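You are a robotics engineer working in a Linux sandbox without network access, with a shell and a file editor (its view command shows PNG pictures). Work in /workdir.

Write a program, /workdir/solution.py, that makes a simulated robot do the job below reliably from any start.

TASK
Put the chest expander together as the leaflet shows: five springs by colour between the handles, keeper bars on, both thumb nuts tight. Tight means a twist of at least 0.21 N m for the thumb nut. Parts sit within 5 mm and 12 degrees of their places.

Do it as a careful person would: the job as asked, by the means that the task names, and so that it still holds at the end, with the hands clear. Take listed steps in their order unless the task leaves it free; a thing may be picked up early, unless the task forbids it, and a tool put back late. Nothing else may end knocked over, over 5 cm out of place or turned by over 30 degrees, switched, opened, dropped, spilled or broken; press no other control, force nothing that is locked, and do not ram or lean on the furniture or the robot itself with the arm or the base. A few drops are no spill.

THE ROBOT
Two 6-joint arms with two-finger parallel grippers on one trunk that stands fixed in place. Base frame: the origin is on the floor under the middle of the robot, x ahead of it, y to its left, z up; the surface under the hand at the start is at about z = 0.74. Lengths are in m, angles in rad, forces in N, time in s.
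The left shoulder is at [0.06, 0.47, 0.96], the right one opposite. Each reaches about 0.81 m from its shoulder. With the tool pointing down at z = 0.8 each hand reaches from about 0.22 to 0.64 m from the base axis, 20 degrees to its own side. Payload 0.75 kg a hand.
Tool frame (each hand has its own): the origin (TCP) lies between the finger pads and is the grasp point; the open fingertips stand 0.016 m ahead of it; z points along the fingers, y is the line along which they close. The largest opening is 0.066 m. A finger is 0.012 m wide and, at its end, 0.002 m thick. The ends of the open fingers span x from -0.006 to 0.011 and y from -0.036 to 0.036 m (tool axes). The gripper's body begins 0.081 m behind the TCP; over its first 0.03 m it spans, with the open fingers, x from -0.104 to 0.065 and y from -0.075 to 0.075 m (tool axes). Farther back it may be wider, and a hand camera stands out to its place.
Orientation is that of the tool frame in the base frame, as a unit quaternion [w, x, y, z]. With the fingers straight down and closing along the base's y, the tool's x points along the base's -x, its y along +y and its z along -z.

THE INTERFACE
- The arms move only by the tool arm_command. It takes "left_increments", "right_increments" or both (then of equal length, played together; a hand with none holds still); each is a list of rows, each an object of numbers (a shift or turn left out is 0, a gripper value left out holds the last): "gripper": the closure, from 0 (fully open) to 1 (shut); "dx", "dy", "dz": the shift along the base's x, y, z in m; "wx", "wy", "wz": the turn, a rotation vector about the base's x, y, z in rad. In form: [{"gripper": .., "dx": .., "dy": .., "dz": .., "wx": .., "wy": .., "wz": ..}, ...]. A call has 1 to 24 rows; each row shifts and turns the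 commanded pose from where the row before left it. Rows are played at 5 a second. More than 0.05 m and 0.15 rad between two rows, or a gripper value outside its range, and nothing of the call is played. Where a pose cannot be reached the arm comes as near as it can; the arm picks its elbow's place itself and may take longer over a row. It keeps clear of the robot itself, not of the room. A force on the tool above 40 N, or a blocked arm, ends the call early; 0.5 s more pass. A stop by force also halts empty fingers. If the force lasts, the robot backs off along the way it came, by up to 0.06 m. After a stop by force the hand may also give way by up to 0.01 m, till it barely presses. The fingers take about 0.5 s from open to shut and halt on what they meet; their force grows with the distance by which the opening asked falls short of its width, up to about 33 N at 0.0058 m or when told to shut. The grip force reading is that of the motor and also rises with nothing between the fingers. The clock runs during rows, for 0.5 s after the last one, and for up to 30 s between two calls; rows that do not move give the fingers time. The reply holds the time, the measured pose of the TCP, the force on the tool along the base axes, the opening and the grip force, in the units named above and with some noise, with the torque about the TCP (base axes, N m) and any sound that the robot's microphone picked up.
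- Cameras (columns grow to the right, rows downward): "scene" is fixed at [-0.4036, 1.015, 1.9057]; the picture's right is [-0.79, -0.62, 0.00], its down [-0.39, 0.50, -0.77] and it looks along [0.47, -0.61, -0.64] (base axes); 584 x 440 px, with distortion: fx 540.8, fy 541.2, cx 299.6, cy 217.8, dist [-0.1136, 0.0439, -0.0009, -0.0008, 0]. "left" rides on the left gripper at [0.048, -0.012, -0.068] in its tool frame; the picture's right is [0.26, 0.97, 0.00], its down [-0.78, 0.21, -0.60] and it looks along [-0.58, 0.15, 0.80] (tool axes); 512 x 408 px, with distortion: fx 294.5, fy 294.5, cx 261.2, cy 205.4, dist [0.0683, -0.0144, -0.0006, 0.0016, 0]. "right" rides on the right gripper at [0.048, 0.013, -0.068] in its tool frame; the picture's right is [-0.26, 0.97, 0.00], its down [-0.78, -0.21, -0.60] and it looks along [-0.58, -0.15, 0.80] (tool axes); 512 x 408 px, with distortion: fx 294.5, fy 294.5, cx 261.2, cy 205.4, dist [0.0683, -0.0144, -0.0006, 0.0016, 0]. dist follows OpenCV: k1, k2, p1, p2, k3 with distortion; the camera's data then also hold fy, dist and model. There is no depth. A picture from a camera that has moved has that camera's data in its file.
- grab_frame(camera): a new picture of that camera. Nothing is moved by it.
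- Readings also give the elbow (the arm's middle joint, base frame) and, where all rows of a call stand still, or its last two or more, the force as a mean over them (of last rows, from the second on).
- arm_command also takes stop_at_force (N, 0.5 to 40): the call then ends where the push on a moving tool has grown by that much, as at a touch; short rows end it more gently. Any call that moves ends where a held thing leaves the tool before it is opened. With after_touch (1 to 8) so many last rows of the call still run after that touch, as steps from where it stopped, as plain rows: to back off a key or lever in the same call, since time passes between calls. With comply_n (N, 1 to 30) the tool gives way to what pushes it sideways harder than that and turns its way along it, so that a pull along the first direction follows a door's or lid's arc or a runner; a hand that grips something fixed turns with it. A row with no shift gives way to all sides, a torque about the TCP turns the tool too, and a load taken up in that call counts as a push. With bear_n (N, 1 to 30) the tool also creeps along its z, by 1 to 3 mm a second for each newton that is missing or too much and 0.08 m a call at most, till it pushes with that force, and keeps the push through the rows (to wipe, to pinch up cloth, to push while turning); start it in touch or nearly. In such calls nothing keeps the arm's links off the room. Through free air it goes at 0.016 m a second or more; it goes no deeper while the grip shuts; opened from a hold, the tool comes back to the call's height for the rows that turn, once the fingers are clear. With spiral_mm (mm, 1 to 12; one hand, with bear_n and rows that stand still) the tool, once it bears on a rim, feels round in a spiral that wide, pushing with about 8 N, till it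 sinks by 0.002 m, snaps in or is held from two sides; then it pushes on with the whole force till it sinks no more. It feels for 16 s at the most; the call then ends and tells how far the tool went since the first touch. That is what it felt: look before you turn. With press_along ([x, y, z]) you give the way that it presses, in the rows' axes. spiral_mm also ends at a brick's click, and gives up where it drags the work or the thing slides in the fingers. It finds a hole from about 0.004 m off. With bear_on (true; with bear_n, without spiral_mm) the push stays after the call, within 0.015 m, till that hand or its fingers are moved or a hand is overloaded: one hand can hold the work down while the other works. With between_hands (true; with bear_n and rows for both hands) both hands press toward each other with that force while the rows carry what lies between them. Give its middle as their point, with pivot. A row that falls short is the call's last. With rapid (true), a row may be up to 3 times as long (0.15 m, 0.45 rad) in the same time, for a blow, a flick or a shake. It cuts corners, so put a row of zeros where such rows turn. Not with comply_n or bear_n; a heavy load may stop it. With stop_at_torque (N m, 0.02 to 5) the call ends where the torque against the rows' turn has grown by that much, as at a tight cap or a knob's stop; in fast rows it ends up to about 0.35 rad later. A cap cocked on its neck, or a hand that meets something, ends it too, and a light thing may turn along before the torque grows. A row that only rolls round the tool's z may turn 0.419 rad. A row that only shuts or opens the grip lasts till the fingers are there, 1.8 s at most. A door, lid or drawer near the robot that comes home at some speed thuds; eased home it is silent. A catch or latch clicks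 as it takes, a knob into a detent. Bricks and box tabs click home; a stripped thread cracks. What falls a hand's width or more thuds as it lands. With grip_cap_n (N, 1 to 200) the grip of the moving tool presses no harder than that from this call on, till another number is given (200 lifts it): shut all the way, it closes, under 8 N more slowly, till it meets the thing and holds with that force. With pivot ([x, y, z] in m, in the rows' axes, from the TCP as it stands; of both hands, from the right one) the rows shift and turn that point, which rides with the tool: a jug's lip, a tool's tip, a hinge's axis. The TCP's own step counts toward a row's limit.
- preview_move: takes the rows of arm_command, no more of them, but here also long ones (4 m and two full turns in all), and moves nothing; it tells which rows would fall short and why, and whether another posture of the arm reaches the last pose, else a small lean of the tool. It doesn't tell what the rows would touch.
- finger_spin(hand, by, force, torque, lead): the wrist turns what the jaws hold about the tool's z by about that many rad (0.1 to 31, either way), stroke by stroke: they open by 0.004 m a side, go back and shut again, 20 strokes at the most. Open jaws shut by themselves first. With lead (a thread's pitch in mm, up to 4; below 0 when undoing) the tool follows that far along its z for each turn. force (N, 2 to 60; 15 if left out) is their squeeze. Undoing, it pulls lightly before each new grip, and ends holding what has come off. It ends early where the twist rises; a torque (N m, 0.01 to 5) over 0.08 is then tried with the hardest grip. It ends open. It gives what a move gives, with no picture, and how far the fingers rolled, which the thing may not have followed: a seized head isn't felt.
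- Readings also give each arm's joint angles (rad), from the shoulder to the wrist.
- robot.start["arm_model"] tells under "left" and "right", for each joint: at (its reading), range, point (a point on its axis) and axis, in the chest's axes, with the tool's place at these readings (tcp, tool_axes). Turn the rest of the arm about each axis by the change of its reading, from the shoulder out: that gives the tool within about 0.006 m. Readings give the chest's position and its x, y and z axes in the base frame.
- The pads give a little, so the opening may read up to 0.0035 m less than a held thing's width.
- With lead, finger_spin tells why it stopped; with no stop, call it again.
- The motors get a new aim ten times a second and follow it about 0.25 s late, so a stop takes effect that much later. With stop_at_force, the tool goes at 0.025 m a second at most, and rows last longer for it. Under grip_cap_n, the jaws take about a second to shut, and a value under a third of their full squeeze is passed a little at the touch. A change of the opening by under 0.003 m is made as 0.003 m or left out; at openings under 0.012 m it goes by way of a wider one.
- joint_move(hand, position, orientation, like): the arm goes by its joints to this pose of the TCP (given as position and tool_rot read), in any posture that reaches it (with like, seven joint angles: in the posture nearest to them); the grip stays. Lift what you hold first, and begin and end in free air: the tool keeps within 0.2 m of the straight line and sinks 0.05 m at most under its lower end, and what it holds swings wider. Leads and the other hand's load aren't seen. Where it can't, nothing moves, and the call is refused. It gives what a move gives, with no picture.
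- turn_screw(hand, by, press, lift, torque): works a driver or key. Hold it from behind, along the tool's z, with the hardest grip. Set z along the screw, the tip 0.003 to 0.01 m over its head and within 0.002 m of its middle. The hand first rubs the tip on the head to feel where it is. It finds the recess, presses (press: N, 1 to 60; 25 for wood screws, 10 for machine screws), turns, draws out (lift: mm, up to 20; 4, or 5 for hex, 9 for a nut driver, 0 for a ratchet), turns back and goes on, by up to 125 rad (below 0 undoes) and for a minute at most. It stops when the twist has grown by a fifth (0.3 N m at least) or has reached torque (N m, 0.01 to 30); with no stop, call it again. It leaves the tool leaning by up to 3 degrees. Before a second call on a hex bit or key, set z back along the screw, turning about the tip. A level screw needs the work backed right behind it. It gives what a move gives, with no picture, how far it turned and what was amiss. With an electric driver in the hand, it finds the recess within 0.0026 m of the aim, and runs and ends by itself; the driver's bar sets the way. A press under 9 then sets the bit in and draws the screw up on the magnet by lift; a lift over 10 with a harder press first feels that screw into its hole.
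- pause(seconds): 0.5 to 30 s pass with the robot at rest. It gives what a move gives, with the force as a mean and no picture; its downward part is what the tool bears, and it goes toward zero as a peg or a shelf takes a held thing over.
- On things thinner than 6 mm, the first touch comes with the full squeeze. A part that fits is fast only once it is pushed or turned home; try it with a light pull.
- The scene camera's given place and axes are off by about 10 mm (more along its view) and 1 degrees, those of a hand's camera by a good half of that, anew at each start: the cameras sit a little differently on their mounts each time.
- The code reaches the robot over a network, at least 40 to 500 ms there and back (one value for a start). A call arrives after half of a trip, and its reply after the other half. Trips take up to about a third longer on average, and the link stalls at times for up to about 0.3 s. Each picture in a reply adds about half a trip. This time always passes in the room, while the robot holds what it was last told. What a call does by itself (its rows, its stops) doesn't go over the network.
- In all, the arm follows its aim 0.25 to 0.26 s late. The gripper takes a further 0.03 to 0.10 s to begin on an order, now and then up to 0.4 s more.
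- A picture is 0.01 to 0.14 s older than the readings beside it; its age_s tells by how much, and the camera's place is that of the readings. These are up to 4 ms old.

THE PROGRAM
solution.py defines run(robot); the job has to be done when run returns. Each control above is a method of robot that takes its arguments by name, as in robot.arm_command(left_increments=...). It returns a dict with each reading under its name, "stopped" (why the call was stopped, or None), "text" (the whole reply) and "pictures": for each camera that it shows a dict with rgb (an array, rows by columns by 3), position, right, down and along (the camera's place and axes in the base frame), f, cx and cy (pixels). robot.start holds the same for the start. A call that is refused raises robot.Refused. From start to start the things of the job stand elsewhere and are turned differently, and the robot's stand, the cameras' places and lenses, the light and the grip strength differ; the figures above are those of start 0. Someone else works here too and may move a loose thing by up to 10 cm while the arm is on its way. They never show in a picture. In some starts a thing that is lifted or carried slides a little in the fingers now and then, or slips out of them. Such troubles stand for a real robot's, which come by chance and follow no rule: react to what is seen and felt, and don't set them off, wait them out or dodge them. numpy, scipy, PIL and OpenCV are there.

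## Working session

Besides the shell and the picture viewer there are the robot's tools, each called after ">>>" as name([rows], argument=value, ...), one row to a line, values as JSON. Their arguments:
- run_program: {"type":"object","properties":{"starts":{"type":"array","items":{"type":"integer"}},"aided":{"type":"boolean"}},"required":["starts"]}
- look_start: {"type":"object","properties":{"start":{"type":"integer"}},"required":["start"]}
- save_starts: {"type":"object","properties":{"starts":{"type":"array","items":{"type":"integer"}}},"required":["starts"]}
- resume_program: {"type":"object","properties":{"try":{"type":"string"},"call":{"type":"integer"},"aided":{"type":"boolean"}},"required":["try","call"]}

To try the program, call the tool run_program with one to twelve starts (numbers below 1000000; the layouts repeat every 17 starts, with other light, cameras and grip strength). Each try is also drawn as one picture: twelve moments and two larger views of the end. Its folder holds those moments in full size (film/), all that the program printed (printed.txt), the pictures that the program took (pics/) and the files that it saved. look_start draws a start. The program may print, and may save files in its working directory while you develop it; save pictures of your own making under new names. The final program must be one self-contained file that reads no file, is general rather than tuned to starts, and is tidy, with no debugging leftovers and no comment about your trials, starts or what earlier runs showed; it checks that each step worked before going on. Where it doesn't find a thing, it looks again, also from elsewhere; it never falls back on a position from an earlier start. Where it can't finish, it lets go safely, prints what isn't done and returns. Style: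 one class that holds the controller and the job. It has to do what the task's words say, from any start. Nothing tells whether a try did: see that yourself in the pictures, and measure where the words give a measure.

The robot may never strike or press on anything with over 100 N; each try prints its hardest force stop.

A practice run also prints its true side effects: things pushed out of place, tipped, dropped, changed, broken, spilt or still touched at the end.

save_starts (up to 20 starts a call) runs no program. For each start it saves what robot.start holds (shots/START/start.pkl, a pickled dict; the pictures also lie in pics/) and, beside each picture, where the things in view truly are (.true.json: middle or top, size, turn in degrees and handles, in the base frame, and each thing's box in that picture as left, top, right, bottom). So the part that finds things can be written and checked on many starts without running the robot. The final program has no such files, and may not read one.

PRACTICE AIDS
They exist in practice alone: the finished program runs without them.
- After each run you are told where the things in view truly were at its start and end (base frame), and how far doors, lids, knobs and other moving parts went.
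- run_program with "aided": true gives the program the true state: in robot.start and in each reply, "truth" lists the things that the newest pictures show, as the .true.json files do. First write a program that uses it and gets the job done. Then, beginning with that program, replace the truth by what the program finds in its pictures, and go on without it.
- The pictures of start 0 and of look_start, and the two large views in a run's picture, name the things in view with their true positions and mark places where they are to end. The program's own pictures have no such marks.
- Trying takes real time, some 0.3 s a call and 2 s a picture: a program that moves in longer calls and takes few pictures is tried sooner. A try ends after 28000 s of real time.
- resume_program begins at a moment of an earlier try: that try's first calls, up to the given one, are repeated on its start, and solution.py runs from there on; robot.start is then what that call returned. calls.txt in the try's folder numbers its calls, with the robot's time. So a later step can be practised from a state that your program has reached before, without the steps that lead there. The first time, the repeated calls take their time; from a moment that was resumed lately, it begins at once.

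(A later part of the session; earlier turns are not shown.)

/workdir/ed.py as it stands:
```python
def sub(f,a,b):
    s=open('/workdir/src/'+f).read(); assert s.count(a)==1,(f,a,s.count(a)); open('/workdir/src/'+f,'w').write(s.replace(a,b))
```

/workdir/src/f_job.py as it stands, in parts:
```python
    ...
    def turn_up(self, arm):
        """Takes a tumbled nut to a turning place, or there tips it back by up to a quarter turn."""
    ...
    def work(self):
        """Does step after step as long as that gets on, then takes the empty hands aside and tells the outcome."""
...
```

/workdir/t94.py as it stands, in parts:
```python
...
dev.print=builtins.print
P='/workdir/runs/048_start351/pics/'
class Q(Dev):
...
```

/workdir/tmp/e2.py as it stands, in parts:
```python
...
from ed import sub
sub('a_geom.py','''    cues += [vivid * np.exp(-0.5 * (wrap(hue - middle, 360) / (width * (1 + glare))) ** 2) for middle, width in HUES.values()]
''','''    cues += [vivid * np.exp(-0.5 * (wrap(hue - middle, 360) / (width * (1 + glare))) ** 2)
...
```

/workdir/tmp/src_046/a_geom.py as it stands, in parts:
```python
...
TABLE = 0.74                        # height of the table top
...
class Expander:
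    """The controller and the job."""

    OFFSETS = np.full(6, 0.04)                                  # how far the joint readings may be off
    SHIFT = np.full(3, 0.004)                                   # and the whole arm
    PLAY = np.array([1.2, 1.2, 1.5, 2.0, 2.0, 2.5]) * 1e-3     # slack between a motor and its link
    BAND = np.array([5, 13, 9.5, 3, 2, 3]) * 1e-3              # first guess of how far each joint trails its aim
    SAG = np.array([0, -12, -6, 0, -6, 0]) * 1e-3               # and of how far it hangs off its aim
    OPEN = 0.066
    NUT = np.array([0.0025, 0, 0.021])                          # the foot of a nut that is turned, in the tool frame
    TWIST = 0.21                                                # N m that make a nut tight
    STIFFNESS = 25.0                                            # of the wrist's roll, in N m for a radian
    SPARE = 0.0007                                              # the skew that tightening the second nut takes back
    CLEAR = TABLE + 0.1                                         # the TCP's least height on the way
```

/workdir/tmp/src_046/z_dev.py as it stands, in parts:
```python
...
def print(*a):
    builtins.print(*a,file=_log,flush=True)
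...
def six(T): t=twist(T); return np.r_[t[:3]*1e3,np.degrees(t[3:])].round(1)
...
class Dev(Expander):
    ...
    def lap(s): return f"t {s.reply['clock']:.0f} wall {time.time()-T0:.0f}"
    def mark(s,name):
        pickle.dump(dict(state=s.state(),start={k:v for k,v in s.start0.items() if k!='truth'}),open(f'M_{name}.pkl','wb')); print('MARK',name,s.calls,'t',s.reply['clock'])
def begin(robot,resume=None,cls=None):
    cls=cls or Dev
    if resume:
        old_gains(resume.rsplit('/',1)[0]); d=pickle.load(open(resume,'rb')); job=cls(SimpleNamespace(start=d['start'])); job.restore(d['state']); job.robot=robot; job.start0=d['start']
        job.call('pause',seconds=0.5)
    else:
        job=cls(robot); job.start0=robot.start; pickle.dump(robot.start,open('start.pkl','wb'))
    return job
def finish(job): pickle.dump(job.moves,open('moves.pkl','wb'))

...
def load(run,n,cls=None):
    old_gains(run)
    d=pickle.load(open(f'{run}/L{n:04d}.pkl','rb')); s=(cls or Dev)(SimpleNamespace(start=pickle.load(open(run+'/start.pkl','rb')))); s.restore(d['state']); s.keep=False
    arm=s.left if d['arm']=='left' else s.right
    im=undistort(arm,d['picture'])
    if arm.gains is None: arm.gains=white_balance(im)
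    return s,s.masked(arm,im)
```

```bash
cd /workdir; python3 - <<'E'
import sys
sys.path.insert(0,'/workdir')
from ed import sub
sub('a_geom.py','''    CLEAR = TABLE + 0.1                                         # the TCP's least height on the way
''','''    CLEAR = TABLE + 0.1                                         # the TCP's least height on the way
    TRIES = 16                                                  # how often a step is taken up at most
''')
E
python3 build.py; md5sum solution.py; OMP_NUM_THREADS=1 python3 t94.py
```

```text
bdf612e769bf72f6faa7735c2483c309  solution.py
318 True (np.float64(0.74), 'n', 0.0) 0.7 (array([ 524.8, -108.3,  755.1]), array([-0.04,  0.  ,  1.  ]))
321 True (np.float64(0.93), 2, np.float64(2.1)) 0.7 (array([ 530. , -108.9,  750.1]), array([-0.31,  0.01,  0.95]))
324 True (np.float64(0.88), 0, np.float64(0.6)) 0.7 (array([ 530. , -108.7,  750.1]), array([-0.31, -0.  ,  0.95]))
337 True (np.float64(0.85), 0, np.float64(0.7)) 0.7 (array([ 530. , -108.7,  750. ]), array([-0.31,  0.01,  0.95]))
340 True (np.float64(0.91), 'n', 0.0) 0.7 (array([ 528.8, -108.1,  751.7]), array([-0.29,  0.01,  0.96]))

318 True (np.float64(0.73), 'n', 0.0) 0.7 (array([ 524.6, -108.1,  755.4]), array([-0.04,  0.  ,  1.  ]))
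321 True (np.float64(0.93), 2, np.float64(2.1)) 0.7 (array([ 529.9, -108.8,  750.2]), array([-0.31, -0.02,  0.95]))
324 True (np.float64(0.86), 0, np.float64(0.6)) 0.7 (array([ 529.8, -108.2,  750.2]), array([-0.31, -0.04,  0.95]))
337 True (np.float64(0.84), 0, np.float64(0.6)) 0.7 (array([ 529.8, -108. ,  750.1]), array([-0.31, -0.06,  0.95]))
340 True (np.float64(0.9), 'n', 0.0) 0.7 (array([ 529.7, -107.7,  751.5]), array([-0.3 , -0.08,  0.95]))

328 True (np.float64(0.73), 'n', 0.0) 0.7 (array([ 523.7, -108.4,  755.7]), array([-0.04, -0.  ,  1.  ]))
331 True (np.float64(0.94), 2, np.float64(2.3)) 0.7 (array([ 530.2, -109.8,  749.8]), array([-0.29,  0.11,  0.95]))
334 True (np.float64(0.88), 0, np.float64(0.5)) 0.7 (array([ 530.3, -109.4,  750. ]), array([-0.29,  0.11,  0.95]))
337 True (np.float64(0.88), 0, np.float64(0.6)) 0.7 (array([ 530.3, -109.5,  749.9]), array([-0.28,  0.12,  0.95]))
340 True (np.float64(0.91), 'n', 0.0) 0.7 (array([ 528.8, -108.9,  751.8]), array([-0.26,  0.12,  0.96]))

328 True (np.float64(0.73), 'n', 0.0) 0.7 (array([ 523.7, -108.4,  755.7]), array([-0.04, -0.  ,  1.  ]))
331 True (np.float64(0.94), 2, np.float64(2.3)) 0.7 (array([ 530.2, -109.7,  749.7]), array([-0.29,  0.1 ,  0.95]))
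334 True (np.float64(0.88), 0, np.float64(0.5)) 0.7 (array([ 530.3, -109.3,  750. ]), array([-0.29,  0.1 ,  0.95]))
337 True (np.float64(0.88), 0, np.float64(0.6)) 0.7 (array([ 530.3, -109.4,  750. ]), array([-0.28,  0.11,  0.95]))
340 True (np.float64(0.91), 'n', 0.0) 0.7 (array([ 528.7, -108.9,  751.8]), array([-0.26,  0.12,  0.96]))
```

```bash
cd /workdir; cat t93.py; sed -n 1,60p src/c_motion.py; sed -n 155,182p src/c_motion.py; cat build.py; cat src/x14.py
```

```text
# offline replay of a final-build run from its stored pictures (motions stubbed)
import sys, json, glob, os, pickle
import numpy as np, cv2
from PIL import Image
from dev import *
import dev
run=sys.argv[1]; start=pickle.load(open(sys.argv[2],'rb')); last=int(sys.argv[3])
files=sorted([f for f in glob.glob(run+'/pics/*.png') if not os.path.basename(f).startswith('000')],key=lambda f:int(os.path.basename(f).split('_')[0]))
os.makedirs('tmp/rp',exist_ok=True); files=[os.path.abspath(f) for f in files]; os.chdir('tmp/rp')
class R(Dev):
    keep=False
    def setq(s,arm,q):
        r=dict(s.reply); full=np.zeros(7); full[JOINTS]=q; r[arm.name+'_joint angles']=full; s.absorb(r)
    slipped=False
    def drive(s,arm,target,*a,**k):
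        s.setq(arm,target)
        if not s.slipped and arm.part and '316_right' in files[0] and s.tool(arm)[2,3]>0.83:
            s.slipped=True; f=files[0]; d=json.load(open(f[:-4]+'.json')); cam=step(twist(frame(d['position'],np.transpose([d[k] for k in('right','down','along')]))))
            s.setq(arm,solve(arm,cam@inverse(arm.mount0),arm.joints))
            r=dict(s.reply); r[arm.name+'_grip_width']=0.0; s.absorb(r); arm.adrift=True
            pickle.dump(dict(state=s.state(),start=start),open('/workdir/tmp/M351.pkl','wb'))
            raise RuntimeError('slipped')
    def call(s,*a,**k): return s.reply
    def grip(s,arm,width,**k):
        arm.shut=width==0; r=dict(s.reply); r[arm.name+'_grip_width']=width if width else s.w; s.absorb(r)
    def approach(s,arm,part,hold): s.w=hold.width; super().approach(arm,part,hold)
    def picture(s,arm):
        f=files.pop(0)
        if arm.name not in f or int(os.path.basename(f).split('_')[0])>last: raise KeyboardInterrupt((f,arm.name))
        d=json.load(open(f[:-4]+'.json')); cam=step(twist(frame(d['position'],np.transpose([d[k] for k in('right','down','along')]))))
        q=solve(arm,cam@inverse(arm.mount0),arm.joints)
        print('      dq',np.degrees(q-arm.joints).round(1),'q',q.round(2))
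        s.setq(arm,q.round(3))
        s.calls=int(os.path.basename(f).split('_')[0])
        return undistort(arm,dict(rgb=np.array(Image.open(f).convert('RGB'))))
    def study(s,v,wanted=()):
        ok=super().study(v,wanted); a=v.arm
        print('      off',np.degrees(a.offsets).round(1),'shift',mm(a.shift), [(round(n.model.angle,1),mm(s.place(n)[:3,3]),s.place(n)[:3,2].round(2)) for n in s.nuts[1:] if n.pose is not None])
        return ok
    def mark(s,n): pass
s=R(SimpleNamespace(start=start))
for a in s.arms: a.mount0=a.mount.copy()
s.start0=start; s.random=np.random.default_rng(int(sys.argv[4]) if len(sys.argv)>4 else 0)
try: s.work()
except KeyboardInterrupt as e: print('END',e)
    # ---------------------------------------------------------------------------------- moving

    def call(self, control, **arguments):
        reply = self.absorb(getattr(self.robot, control)(**arguments))
        for arm in self.arms if reply["stopped"] else ():
            arm.aim, arm.adrift = arm.joints + self.SAG, True
        return reply

    @staticmethod
    def reach(arm, goal, elbow=0.5):
        """The joint readings that put the tool truly at the goal, or None if the arm cannot take that pose well."""
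        swing = -bearing(goal[:3, 3] - arm.points[1])
        seed = np.array([arm.side * swing, 0, 1.2, 0, 1.4, arm.side * (swing + yaw_of(goal) + np.pi)])
        joints = solve(arm, frame(-arm.shift) @ goal, seed + arm.offsets)
        if joints is None:
            return None
        joints = joints - arm.offsets
        joints[5] = wrap(joints[5])
        in_range = (joints > arm.limits[:, 0] + 0.06).all() and (joints < arm.limits[:, 1] - 0.06).all()
        return joints if in_range and joints[2] > elbow and abs(joints[3]) < 1.5 and joints[4] > 0.25 else None

    def move(self, arm, goal, pace=1.0, touch=False):
        target = self.reach(arm, goal, elbow=0.3)
        if target is None:
            raise RuntimeError(f"the {arm.name} hand cannot reach {goal[:3, 3].round(2)}")
        self.drive(arm, target - arm.play * np.exp(-np.abs(target - arm.joints) / 0.03), pace, touch)

    def drive(self, arm, target, pace=1.0, touch=False):
        """Takes the tool along a straight line to these joint readings, aiming past each joint's friction."""
        start = arm.joints
        begin, end = chain(arm, start)[0], chain(arm, target)[0]
        span = max(np.linalg.norm(end[:3, 3] - begin[:3, 3]) / 0.04, np.abs(target - start).max() / 0.11)
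        count = int(np.ceil(1.5 * span / pace + 1e-6))
        rows, before, aim = [], start, chain(arm, arm.aim)[0]
        for share in 0.5 - 0.5 * np.cos(np.pi * np.arange(1, count + 1) / count):
            joints = start + share * (target - start)
            on_line = frame((begin + share * (end - begin))[:3, 3], chain(arm, joints)[0][:3, :3])
            straight = solve(arm, on_line, joints)
            joints = straight if straight is not None and straight[2] > 0.3 else joints
            sense = np.sign(joints - before) * (np.abs(joints - start) > 0.001)
            before, arm.aim = joints, joints + arm.bias + arm.band * sense
            rows += self.rows(aim, chain(arm, arm.aim)[0])
            aim = chain(arm, arm.aim)[0]
        for first in range(0, len(rows), 24):
            stopped = self.call("arm_command", **{arm.name + "_increments": rows[first:first + 24]})["stopped"]
            if stopped:
                raise RuntimeError(stopped)
        error, far = target - arm.joints, np.abs(target - start).max() > 0.1
        if np.abs(error).max() > 0.15:
            arm.aim, arm.adrift = arm.joints + self.SAG, True
            raise RuntimeError(f"the {arm.name} arm does not follow")
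        if not touch:
            arm.bias = arm.bias + error * (0.9 if far else 0.3)
            arm.band = np.clip(arm.band + error * sense * (0.03 if far else 0.15), 0.5 * self.BAND, 1.6 * self.BAND)

    @staticmethod
    def rows(begin, end):
        change = np.r_[end[:3, 3] - begin[:3, 3], twist(end @ inverse(begin))[3:]]
        count = int(max(np.linalg.norm(change[:3]) / 0.049, np.linalg.norm(change[3:]) / 0.148)) + 1
        return [dict(zip(("dx", "dy", "dz", "wx", "wy", "wz"), map(float, change / count))) for _ in range(count)]
    def release(self, arm):
        """Opens the fingers round a nut on its stud or a handle on the table."""
        self.relax(arm)
        for handle in self.handles:
            if handle.holder is arm:
                self.hand_over(handle, None)
                self.shake([handle], 0.003)
                self.rests(handle, TABLE)
        self.grip(arm, 0.048, grip_cap_n=200)

    def rise(self, arm):
        if arm.shut and not arm.part:
            self.release(arm)
        above = self.aloft(arm, self.tool(arm))
        if above[2, 3] > self.tool(arm)[2, 3] + 0.01:
            self.move(arm, above, pace=0.5)

    def rest(self, arm):
        """Takes a hand to its side. An arm whose aim is no longer well known is given a new one there."""
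        self.rise(arm)
        self.move(arm, downward((0.36, arm.side * 0.45, 1.0), np.pi))
        if arm.adrift:
            pose = chain(arm, arm.joints + self.SAG)[0]
            arm.aim, arm.bias, arm.adrift = arm.joints + self.SAG, self.SAG, False
            self.call("joint_move", hand=arm.name, position=pose[:3, 3].tolist(),
                      orientation=np.roll(Rotation.from_matrix(pose[:3, :3]).as_quat(), 1).tolist(),
                      like=self.reply[arm.name + "_joint angles"])

import sys
def build(files,out):
    open(out,'w').write(''.join(open('src/'+f).read() for f in files))
if __name__=='__main__':
    import glob,os
    core=sorted(os.path.basename(f) for f in glob.glob('src/[a-f]_*.py'))
    build(core,'core.py'); build(core+['z_dev.py'],'dev.py')
    if len(sys.argv)>1: build(core+sys.argv[1:],'solution.py')
class Drop(Dev):
    drops=0; limit=3000; most=3
    def call(s,control,**a):
        for arm in s.arms:
            rows=a.get(arm.name+'_increments')
            if rows and len(rows)>=10 and arm.part in s.nuts and not arm.part.model.angle and s.drops<s.most and RNG.random()<0.55 and np.hypot(sum(r.get('dx',0) for r in rows),sum(r.get('dy',0) for r in rows))>0.1:
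                k=int(RNG.integers(1,len(rows)-3)); rows=[dict(r) for r in rows[:k+3]]; rows[k]['gripper']=0.5
                super().call(control,**{arm.name+'_increments':rows}); s.drops+=1
                print('DROP',s.calls,arm.name,six(s.tool(arm))[:3]); s.grip(arm,0.0)
                arm.aim,arm.adrift=arm.joints+s.SAG,True
                raise RuntimeError('dropped on purpose')
        return super().call(control,**a)
    def find(s,part,afresh=False):
        super().find(part,afresh); print('FOUND',s.calls,part.name,round(part.model.angle,2),six(part.pose))
    def put_spring(s,spring):
        if s.left.nut.model.angle: return s.turn_up(s.left)
        if not s.right.nut.model.angle and s.drops>=s.most: raise KeyboardInterrupt('done')
        s.nuts.reverse(); s.left.nut,s.right.nut=s.nuts; s.tries.clear(); print('SWAP')
def run(robot):
    global RNG
    RNG=np.random.default_rng(int(robot.start['pictures']['left']['rgb'].sum()))
    s=begin(robot,cls=Drop); s.keep=True
    try: s.work()
    except BaseException as e: builtins.print('END',repr(e))
    s.mark('end'); finish(s); builtins.print('drops',s.drops,s.lap())
```

```bash
cd /workdir; cat > src/x16.py <<'E'
class Short(Dev):
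    limit=1500
    def put_spring(s,spring):
        if s.right.nut.model.angle: return s.turn_up(s.right)
        raise KeyboardInterrupt('done')
    def find(s,part,afresh=False):
        super().find(part,afresh); print('FOUND',s.calls,part.name,round(part.model.angle,2),six(part.pose))
def run(robot):
    s=begin(robot,resume='/workdir/tmp/M351.pkl',cls=Short); s.keep=True
    for a in s.arms: a.aim,a.adrift=a.joints+s.SAG,True
    try: s.work()
    except BaseException as e: builtins.print('END',repr(e))
    s.mark('end'); finish(s); builtins.print(s.lap())
E
python3 build.py z_dev.py x16.py; ls tmp/L*.pkl 2>/dev/null | head -3
```

```text
(no output)
```

>>> resume_program(try="048_start351", call=269)

```text
start 351: the program ran to its end; ended at 461 s after 68 calls; force stops 0; side effects: none; picture: runs/050_start351/film.png
truly, at the start (base frame, m): expander handle middle [0.572, 0.19, 0.756], turned -96.0 degrees; expander handle middle [0.545, 0.358, 0.764], turned 4.0 degrees; yellow expander spring middle [0.64, -0.274, 0.759], turned 1.0 degrees; blue expander spring middle [0.639, -0.232, 0.759], turned 1.0 degrees; red expander spring middle [0.643, -0.4, 0.759], turned 1.0 degrees; blue expander spring middle [0.642, -0.358, 0.759], turned 1.0 degrees; yellow expander spring middle [0.641, -0.316, 0.759], turned 1.0 degrees; keeper bar middle [0.647, 0.399, 0.752], turned 3.0 degrees; keeper bar middle [0.702, 0.402, 0.752], turned 3.0 degrees; thumb nut middle [0.484, 0.462, 0.755], turned -87.0 degrees; thumb nut middle [0.558, 0.466, 0.755], turned -87.0 degrees
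truly, at the end (base frame, m): expander handle middle [0.458, 0.192, 0.756], turned -90.0 degrees; expander handle middle [0.461, -0.134, 0.756], turned 90.0 degrees; yellow expander spring middle [0.64, -0.274, 0.759], turned 1.0 degrees; blue expander spring middle [0.639, -0.232, 0.759], turned 1.0 degrees; red expander spring middle [0.643, -0.4, 0.759], turned 1.0 degrees; blue expander spring middle [0.642, -0.358, 0.759], turned 1.0 degrees; yellow expander spring middle [0.641, -0.316, 0.759], turned 1.0 degrees; keeper bar middle [0.488, -0.465, 0.744], turned -88.0 degrees; keeper bar middle [0.613, 0.395, 0.752], turned 3.0 degrees; thumb nut middle [0.601, -0.475, 0.747], turned -57.0 degrees; thumb nut middle [0.558, 0.466, 0.755], turned -87.0 degrees; expander parts board middle [0.587, 0.396, 0.744], turned -87.0 degrees; expander spring board middle [0.641, -0.316, 0.749], turned -89.0 degrees; washing basket middle [0.91, 0.527, 0.785], turned 180.0 degrees; white t-shirt middle [0.922, 0.52, 0.781], its own corners (two of the hem, then the upper outer ends) [[0.926, 0.6, 0.745], [0.945, 0.52, 0.745], [0.821, 0.503, 0.745], [0.993, 0.578, 0.747]], the middle of its top edge [0.862, 0.435, 0.746], 16% lying open; expander leaflet middle [0.871, 0.091, 0.873], turned -89.0 degrees
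END KeyboardInterrupt('done')
t 461 wall 299
```

```bash
cd /workdir; cat runs/050_start351/log.txt | cut -c1-220 | head -90
```

```text
MARK 298 298 t 369.8
STEP t 370 wall 223
   L306 r FAIL da80/0/1 ha78/1/2 *th--
   L308 r ok da82/0/1 ha82/0/1 *th69/n/0
   L311 r ok ha79/0/3 bl82/0/1 *th70/n/0
   L314 r ok da84/1/2 ha73/0/1 *th71/n/0
FOUND 314 thumb nut 0.7 [ 523.6 -108.   755.4    0.1   -1.9   -3.8]
Next: fetching the right thumb nut
   L317 r ok ha88/0/1 bl89/0/2 ye79/0/1 ye78/0/1 *th85/2/2
Trouble: it has been moved
MARK 317 317 t 397.1
STEP t 397 wall 245
Next: fetching the right thumb nut
   L320 r ok ha89/0/1 bl88/0/1 ye76/0/1 *th88/0/1
   L323 r ok ha85/0/1 ye81/0/1 *th91/n/0
332 gripped thumb nut 26.7 [-0.4  0.7 -1.2 -0.2  0.   0.3]
   L340 r ok re73/0/1 bl79/0/0 ye82/1/1 ye88/1/1 *th89/0/2
340 held thumb nut 26.7 [ 1.3  0.2  0.9 -0.2  1.4  0.3]
342 laid thumb nut [-0.7  0.5  3.   0.1 -0.2  0.1] [-9.6, 1.1, 3.2]
   L348 r ok re87/0/2 ye78/0/2 ye82/0/2 ke86/0/3 *th85/n/0
348 lies thumb nut [-7.8  2.6 -3.   0.5  1.  -5.5]
MARK 348 348 t 437.5
STEP t 438 wall 282
Next: fetching the left keeper bar
351 realigned keeper bar {0: 569, 0.028: 147, -0.028: 275}
   L351 l ok *ke97/0/1
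355 realigned keeper bar {0: 855, 0.028: 469, -0.028: 522}
   L355 l ok *ke98/0/1
360 behind keeper bar 0.09 [-0.4  0.7 -0.8  0.3  0.1 -0.1] [-9.2, 2.4, 0.9]
361 raked keeper bar [-2.3  0.1 -0.3  0.  -0.4  0.1] [10.3, -1.4, -4.8]
365 realigned keeper bar {0: 604, 0.028: 270, -0.028: 282}
   L365 l ok *ke100/0/1 th93/0/1
365 lies keeper bar [616.6 389.  747.4  -0.   -0.5   2.8]
MARK 365 365 t 461.3
STEP t 461 wall 299
Next: spring 3 (red spring)
MARK end 365 t 461.3
```

```bash
cd /workdir; ls shots | sort -n | tr '\n' ' '; echo; ls shots/$(ls shots | sort -n | head -1) shots/$(ls shots | sort -n | head -1)/pics; python3 - <<'E'
import json,glob
f=sorted(glob.glob('/workdir/shots/*/pics/*scene*.true.json'))[0]
d=json.load(open(f)); print(f); print([t for t in (d if isinstance(d,list) else d.get('things',d)) if 'leaflet' in json.dumps(t)])
E
ls tmp | grep -i leaf
```

```text
0 1 2 3 4 5 6 7 8 9 10 11 12 13 14 15 16 100 101 102 103 104 105 106 107 108 109 110 111 112 113 114 115 116 117 118 119 335 351 
shots/0:
pics
start.pkl

shots/0/pics:
000_left.json
000_left.png
000_left.true.json
000_right.json
000_right.png
000_right.true.json
000_scene.json
000_scene.png
000_scene.true.json
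/workdir/shots/0/pics/000_scene.true.json
[]
```

```bash
cd /workdir; python3 - <<'E'
import json,glob
for s in (0,1,5):
  for f in sorted(glob.glob(f'/workdir/shots/{s}/pics/*.true.json')):
    d=json.load(open(f)); t=json.dumps(d); print(f,len(t),'leaflet' in t)
d=json.load(open('/workdir/shots/1/pics/000_scene.true.json')); print(json.dumps(d)[:1500])
E
ls *.png tmp/*.png | head -80 | tr '\n' ' '
```

```text
/workdir/shots/0/pics/000_left.true.json 2150 False
/workdir/shots/0/pics/000_right.true.json 2144 False
/workdir/shots/0/pics/000_scene.true.json 2326 False
/workdir/shots/1/pics/000_left.true.json 1990 False
/workdir/shots/1/pics/000_right.true.json 1990 False
/workdir/shots/1/pics/000_scene.true.json 2139 False
/workdir/shots/5/pics/000_left.true.json 2153 False
/workdir/shots/5/pics/000_right.true.json 2146 False
/workdir/shots/5/pics/000_scene.true.json 2330 False
{"time_s": 0.0, "things": [{"name": "expander handle", "centre": [0.56, 0.216, 0.756], "size": [0.11, 0.144, 0.033], "yaw": -99.0, "tilt": 0, "foot_top_z": [0.74, 0.773], "box": [248, 212, 323, 269]}, {"name": "expander handle", "centre": [0.47, 0.398, 0.764], "size": [0.11, 0.144, 0.033], "yaw": 89.0, "tilt": 0, "foot_top_z": [0.748, 0.781], "box": [229, 275, 316, 352]}, {"name": "yellow expander spring", "centre": [0.524, -0.228, 0.759], "size": [0.256, 0.016, 0.014], "yaw": 0.0, "tilt": 0, "foot_top_z": [0.752, 0.766], "box": [339, 128, 418, 160]}, {"name": "blue expander spring", "centre": [0.524, -0.186, 0.759], "size": [0.256, 0.016, 0.014], "yaw": 0.0, "tilt": 0, "foot_top_z": [0.752, 0.766], "box": [332, 135, 402, 165]}, {"name": "red expander spring", "centre": [0.524, -0.354, 0.759], "size": [0.256, 0.016, 0.014], "yaw": 0.0, "tilt": 0, "foot_top_z": [0.752, 0.766], "box": [358, 109, 406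, 127]}, {"name": "blue expander spring", "centre": [0.524, -0.312, 0.759], "size": [0.256, 0.016, 0.014], "yaw": 0.0, "tilt": 0, "foot_top_z": [0.752, 0.766], "box": [351, 115, 400, 135]}, {"name": "yellow expander spring", "centre": [0.524, -0.27, 0.759], "size": [0.256, 0.016, 0.014], "yaw": 0.0, "tilt": 0, "foot_top_z": [0.752, 0.766], "box": [345, 121, 399, 144]}, {"name": "keeper bar", "centre": [0.59, 0.43, 0.752], "size": [0.02, 0.14, 0.009], "yaw": -1.0, "tilt": 0, "foot_top_z": [0.748, 0.757], "box": [191, 271, 242, 325]}, {"name": "keeper bar", "centre": [0.645, 0.429, 0.7
map.png tmp/a.png tmp/b.png tmp/f-1.png tmp/f1.png tmp/m.png tmp/m1.png tmp/m2.png tmp/map_009_start1.png tmp/map_009_start2.png tmp/map_009_start4.png tmp/map_009_start7.png tmp/map_009_start9.png tmp/map_010_start0.png tmp/o_007_start10.png tmp/o_007_start11.png tmp/o_007_start3.png tmp/o_007_start5.png tmp/o_007_start6.png tmp/o_007_start8.png 
```

```bash
cd /workdir; ls runs/048_start351 runs/048_start351/film | head -40; ls runs/048_start351/pics | head -40 | tr '\n' ' '; grep -il leaflet *.py NOTES* notes* 2>/dev/null
```

```text
runs/048_start351:
calls.txt
film
film.png
pics
printed.txt
solution.py

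runs/048_start351/film:
00_0s.png
01_39s.png
02_72s.png
03_98s.png
04_143s.png
05_202s.png
06_284s.png
07_394s.png
08_543s.png
09_638s.png
10_752s.png
11_846s.png
000_left.json 000_left.png 000_right.json 000_right.png 000_scene.json 000_scene.png 008_left.json 008_left.png 012_left.json 012_left.png 016_left.json 016_left.png 020_left.json 020_left.png 023_left.json 023_left.png 027_left.json 027_left.png 031_left.json 031_left.png 035_left.json 035_left.png 039_left.json 039_left.png 042_right.json 042_right.png 046_right.json 046_right.png 050_right.json 050_right.png 054_right.json 054_right.png 058_right.json 058_right.png 062_right.json 062_right.png 066_right.json 066_right.png 069_right.json 069_right.png core.py
dev.py
dev_old.py
final_solution.py
solution.py
t62.py
```

View /workdir/shots/1/pics/000_scene.png

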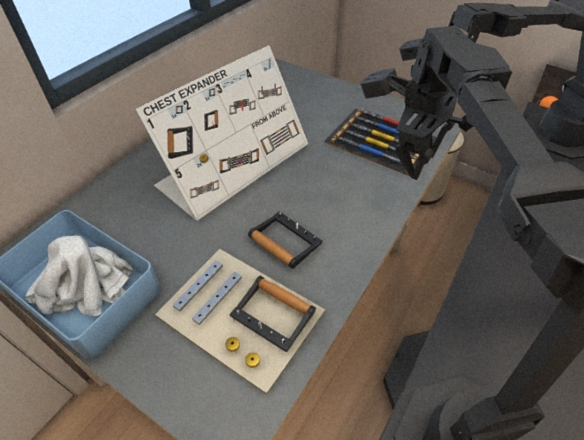

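```bash
cd /workdir; cat t62.py | head -40; grep -n -i leaflet solution.py final_solution.py | head; sed -n 1,30p tmp/final_046.py; for s in 0 1 2 3; do python3 -c "
import json
for c in ('left','right'):
    d=json.load(open('shots/$s/pics/000_%s.json'%c)); print($s,c,d['position'],d['along'])"; done
```

```text
# rectified leaflet from the survey pictures, one run per layout
from dev import *
import dev,sys,glob,json,re
dev.print=lambda *a: None
where={}
for n in range(100,120):
    for f in glob.glob(f'shots/{n}/pics/*true.json'):
        for t in json.load(open(f))['things']:
            if 'leaflet' in t['name']: where[n%17]=t
builtins.print(sorted(where), list(where.values())[0])
tiles=[]
for run in sys.argv[1:]:
    n=int(run.split('start')[1]); t=where.get(n%17)
    if t and n%17!=5: continue
    s=Dev(SimpleNamespace(start=pickle.load(open(run+'/start.pkl','rb')))); s.restore(pickle.load(open(run+'/M_end.pkl','rb'))['state'])
    b=s.boards[0].pose[:3,3]; c=np.array([b[0]+0.25,b[1]-0.37,0.81]); best=None
    for f in sorted(glob.glob(run+'/L*.pkl'))[:150:2]:
        d=pickle.load(open(f,'rb')); s.restore(d['state']); arm=s.left if d['arm']=='left' else s.right
        p=carry(inverse(s.camera(arm)),c); u=p[:2]/p[2]*arm.lens[0,0]+arm.lens[:2,2]
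        if p[2]>0.1:
            score=min(u[0],512-u[0],u[1],408-u[1],0.13/p[2]*290,80)-abs(u[0]-256)*0.2
            if best is None or score>best[0]: best=(score,f,u,undistort(arm,d['picture']),p[2])
    _,f,u,im,z=best; r=0.2/z*290; k=190/r
    tile=cv2.warpAffine(im.clip(0,255).astype(np.uint8),np.array([[-k,0,190+k*u[0]],[0,-k,160+k*u[1]]]),(380,320),flags=cv2.INTER_CUBIC)
    cv2.putText(tile,str(n%17),(4,20),0,0.7,(255,0,255),2); tiles.append(tile)
while len(tiles)%4: tiles.append(tiles[0]*0)
cv2.imwrite('tmp/m.png',np.vstack([np.hstack(tiles[i:i+4]) for i in range(0,len(tiles),4)])[...,::-1])
solution.py:2075:        """The steps that are not done, as name, part and action, in the leaflet's order."""
final_solution.py:2042:        """The steps that are not done, as name, part and action, in the leaflet's order."""
"""Assembles the chest expander: two handles, five springs, two keeper bars, two thumb nuts.

The hand cameras fit edge models of the parts. One Kalman filter holds the poses of all parts
together with the errors of both arms, so every picture also calibrates the arm that took it.
Lengths are in metres and angles in radians; the part drawings are in millimetres.
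"""
import itertools
from collections import Counter
from functools import partial
from types import SimpleNamespace

import cv2
import numpy as np
from scipy.spatial import ConvexHull
from scipy.spatial.transform import Rotation

TABLE = 0.74                        # height of the table top
BOARD = 0.008                       # thickness of the two boards
PITCH = 0.028                       # from peg to peg
JOINTS = [0, 1, 3, 4, 5, 6]         # the readings that belong to real joints
SENSES = 8                          # edge directions that are told apart
HUES = {"orange": (28, 7), "yellow": (47, 10), "blue": (218, 18), "red": (2, 11)}       # and their spread, in degrees
TINTS = list(HUES) + ["dark", "steel", "pale"]
TIP = np.array([0.004, 0, 0.016])   # the middle between the fingertips in the tool frame
EYES = np.array([(-0.12, 0, 0), (0.12, 0, 0)])          # of a spring
HOLES = np.array([(0, -0.03, 0), (0, 0.03, 0)])         # points that steer a keeper bar
WHOLE = SimpleNamespace(low=np.array([-0.218, -0.072, 0]), high=np.array([0.218, 0.072, 0]))     # the expander
MAP_CORNER, MAP_SIZE, MAP_PITCH = np.array([0.1, -0.9]), (200, 450), 0.004     # the map of the table


0 left [0.2883, 0.1013, 1.0849] [0.564, 0.1682, -0.8085]
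0 right [0.2644, -0.1557, 1.1121] [0.5671, -0.1602, -0.8079]
1 left [0.2649, 0.1556, 1.1445] [0.5685, 0.1637, -0.8062]
1 right [0.2974, -0.0618, 1.0953] [0.5676, -0.1636, -0.8069]
2 left [0.3148, 0.196, 1.0982] [0.5653, 0.1616, -0.809]
2 right [0.2826, -0.1137, 1.0809] [0.5667, -0.1652, -0.8072]
3 left [0.2373, 0.0394, 1.1279] [0.5661, 0.167, -0.8073]
3 right [0.2646, -0.1531, 1.1516] [0.5675, -0.1633, -0.807]
```

```bash
cd /workdir; python3 final.py go; cp solution.py tmp/final_051.py; md5sum solution.py; diff tmp/final_046.py solution.py; python3 -c "import ast;ast.parse(open('solution.py').read())"
```

```text
undefined set()
unknown attributes set() 2152 lines
f1e6f3857147eec5d2bb82be43807343  solution.py
534a535
>     TRIES = 16                                                  # how often a step is taken up at most
955,956c956,957
<                 guesses = self.ways_up(part, part.model, self.level(part.pose))
<                 self.identify(view, part, [(*guess, 0) for guess in guesses])
---
>                 guesses = [(*guess, 0) for guess in self.ways_up(part, part.model, self.level(part.pose))]
>                 self.identify(view, part, guesses + [(part.model, part.pose, -0.08)])   # it may lean on something
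2122d2122
<             print("Next:", name)
2124c2124,2126
<             action()
---
>             if self.tries[name] <= self.TRIES:
>                 print("Next:", name)
>                 action()
2128c2130
<         while self.undone and self.failures < 10 and max(self.tries.values(), default=0) < 16:
---
>         while self.undone and self.failures < 12 and max(self.tries.values(), default=0) <= self.TRIES:
```

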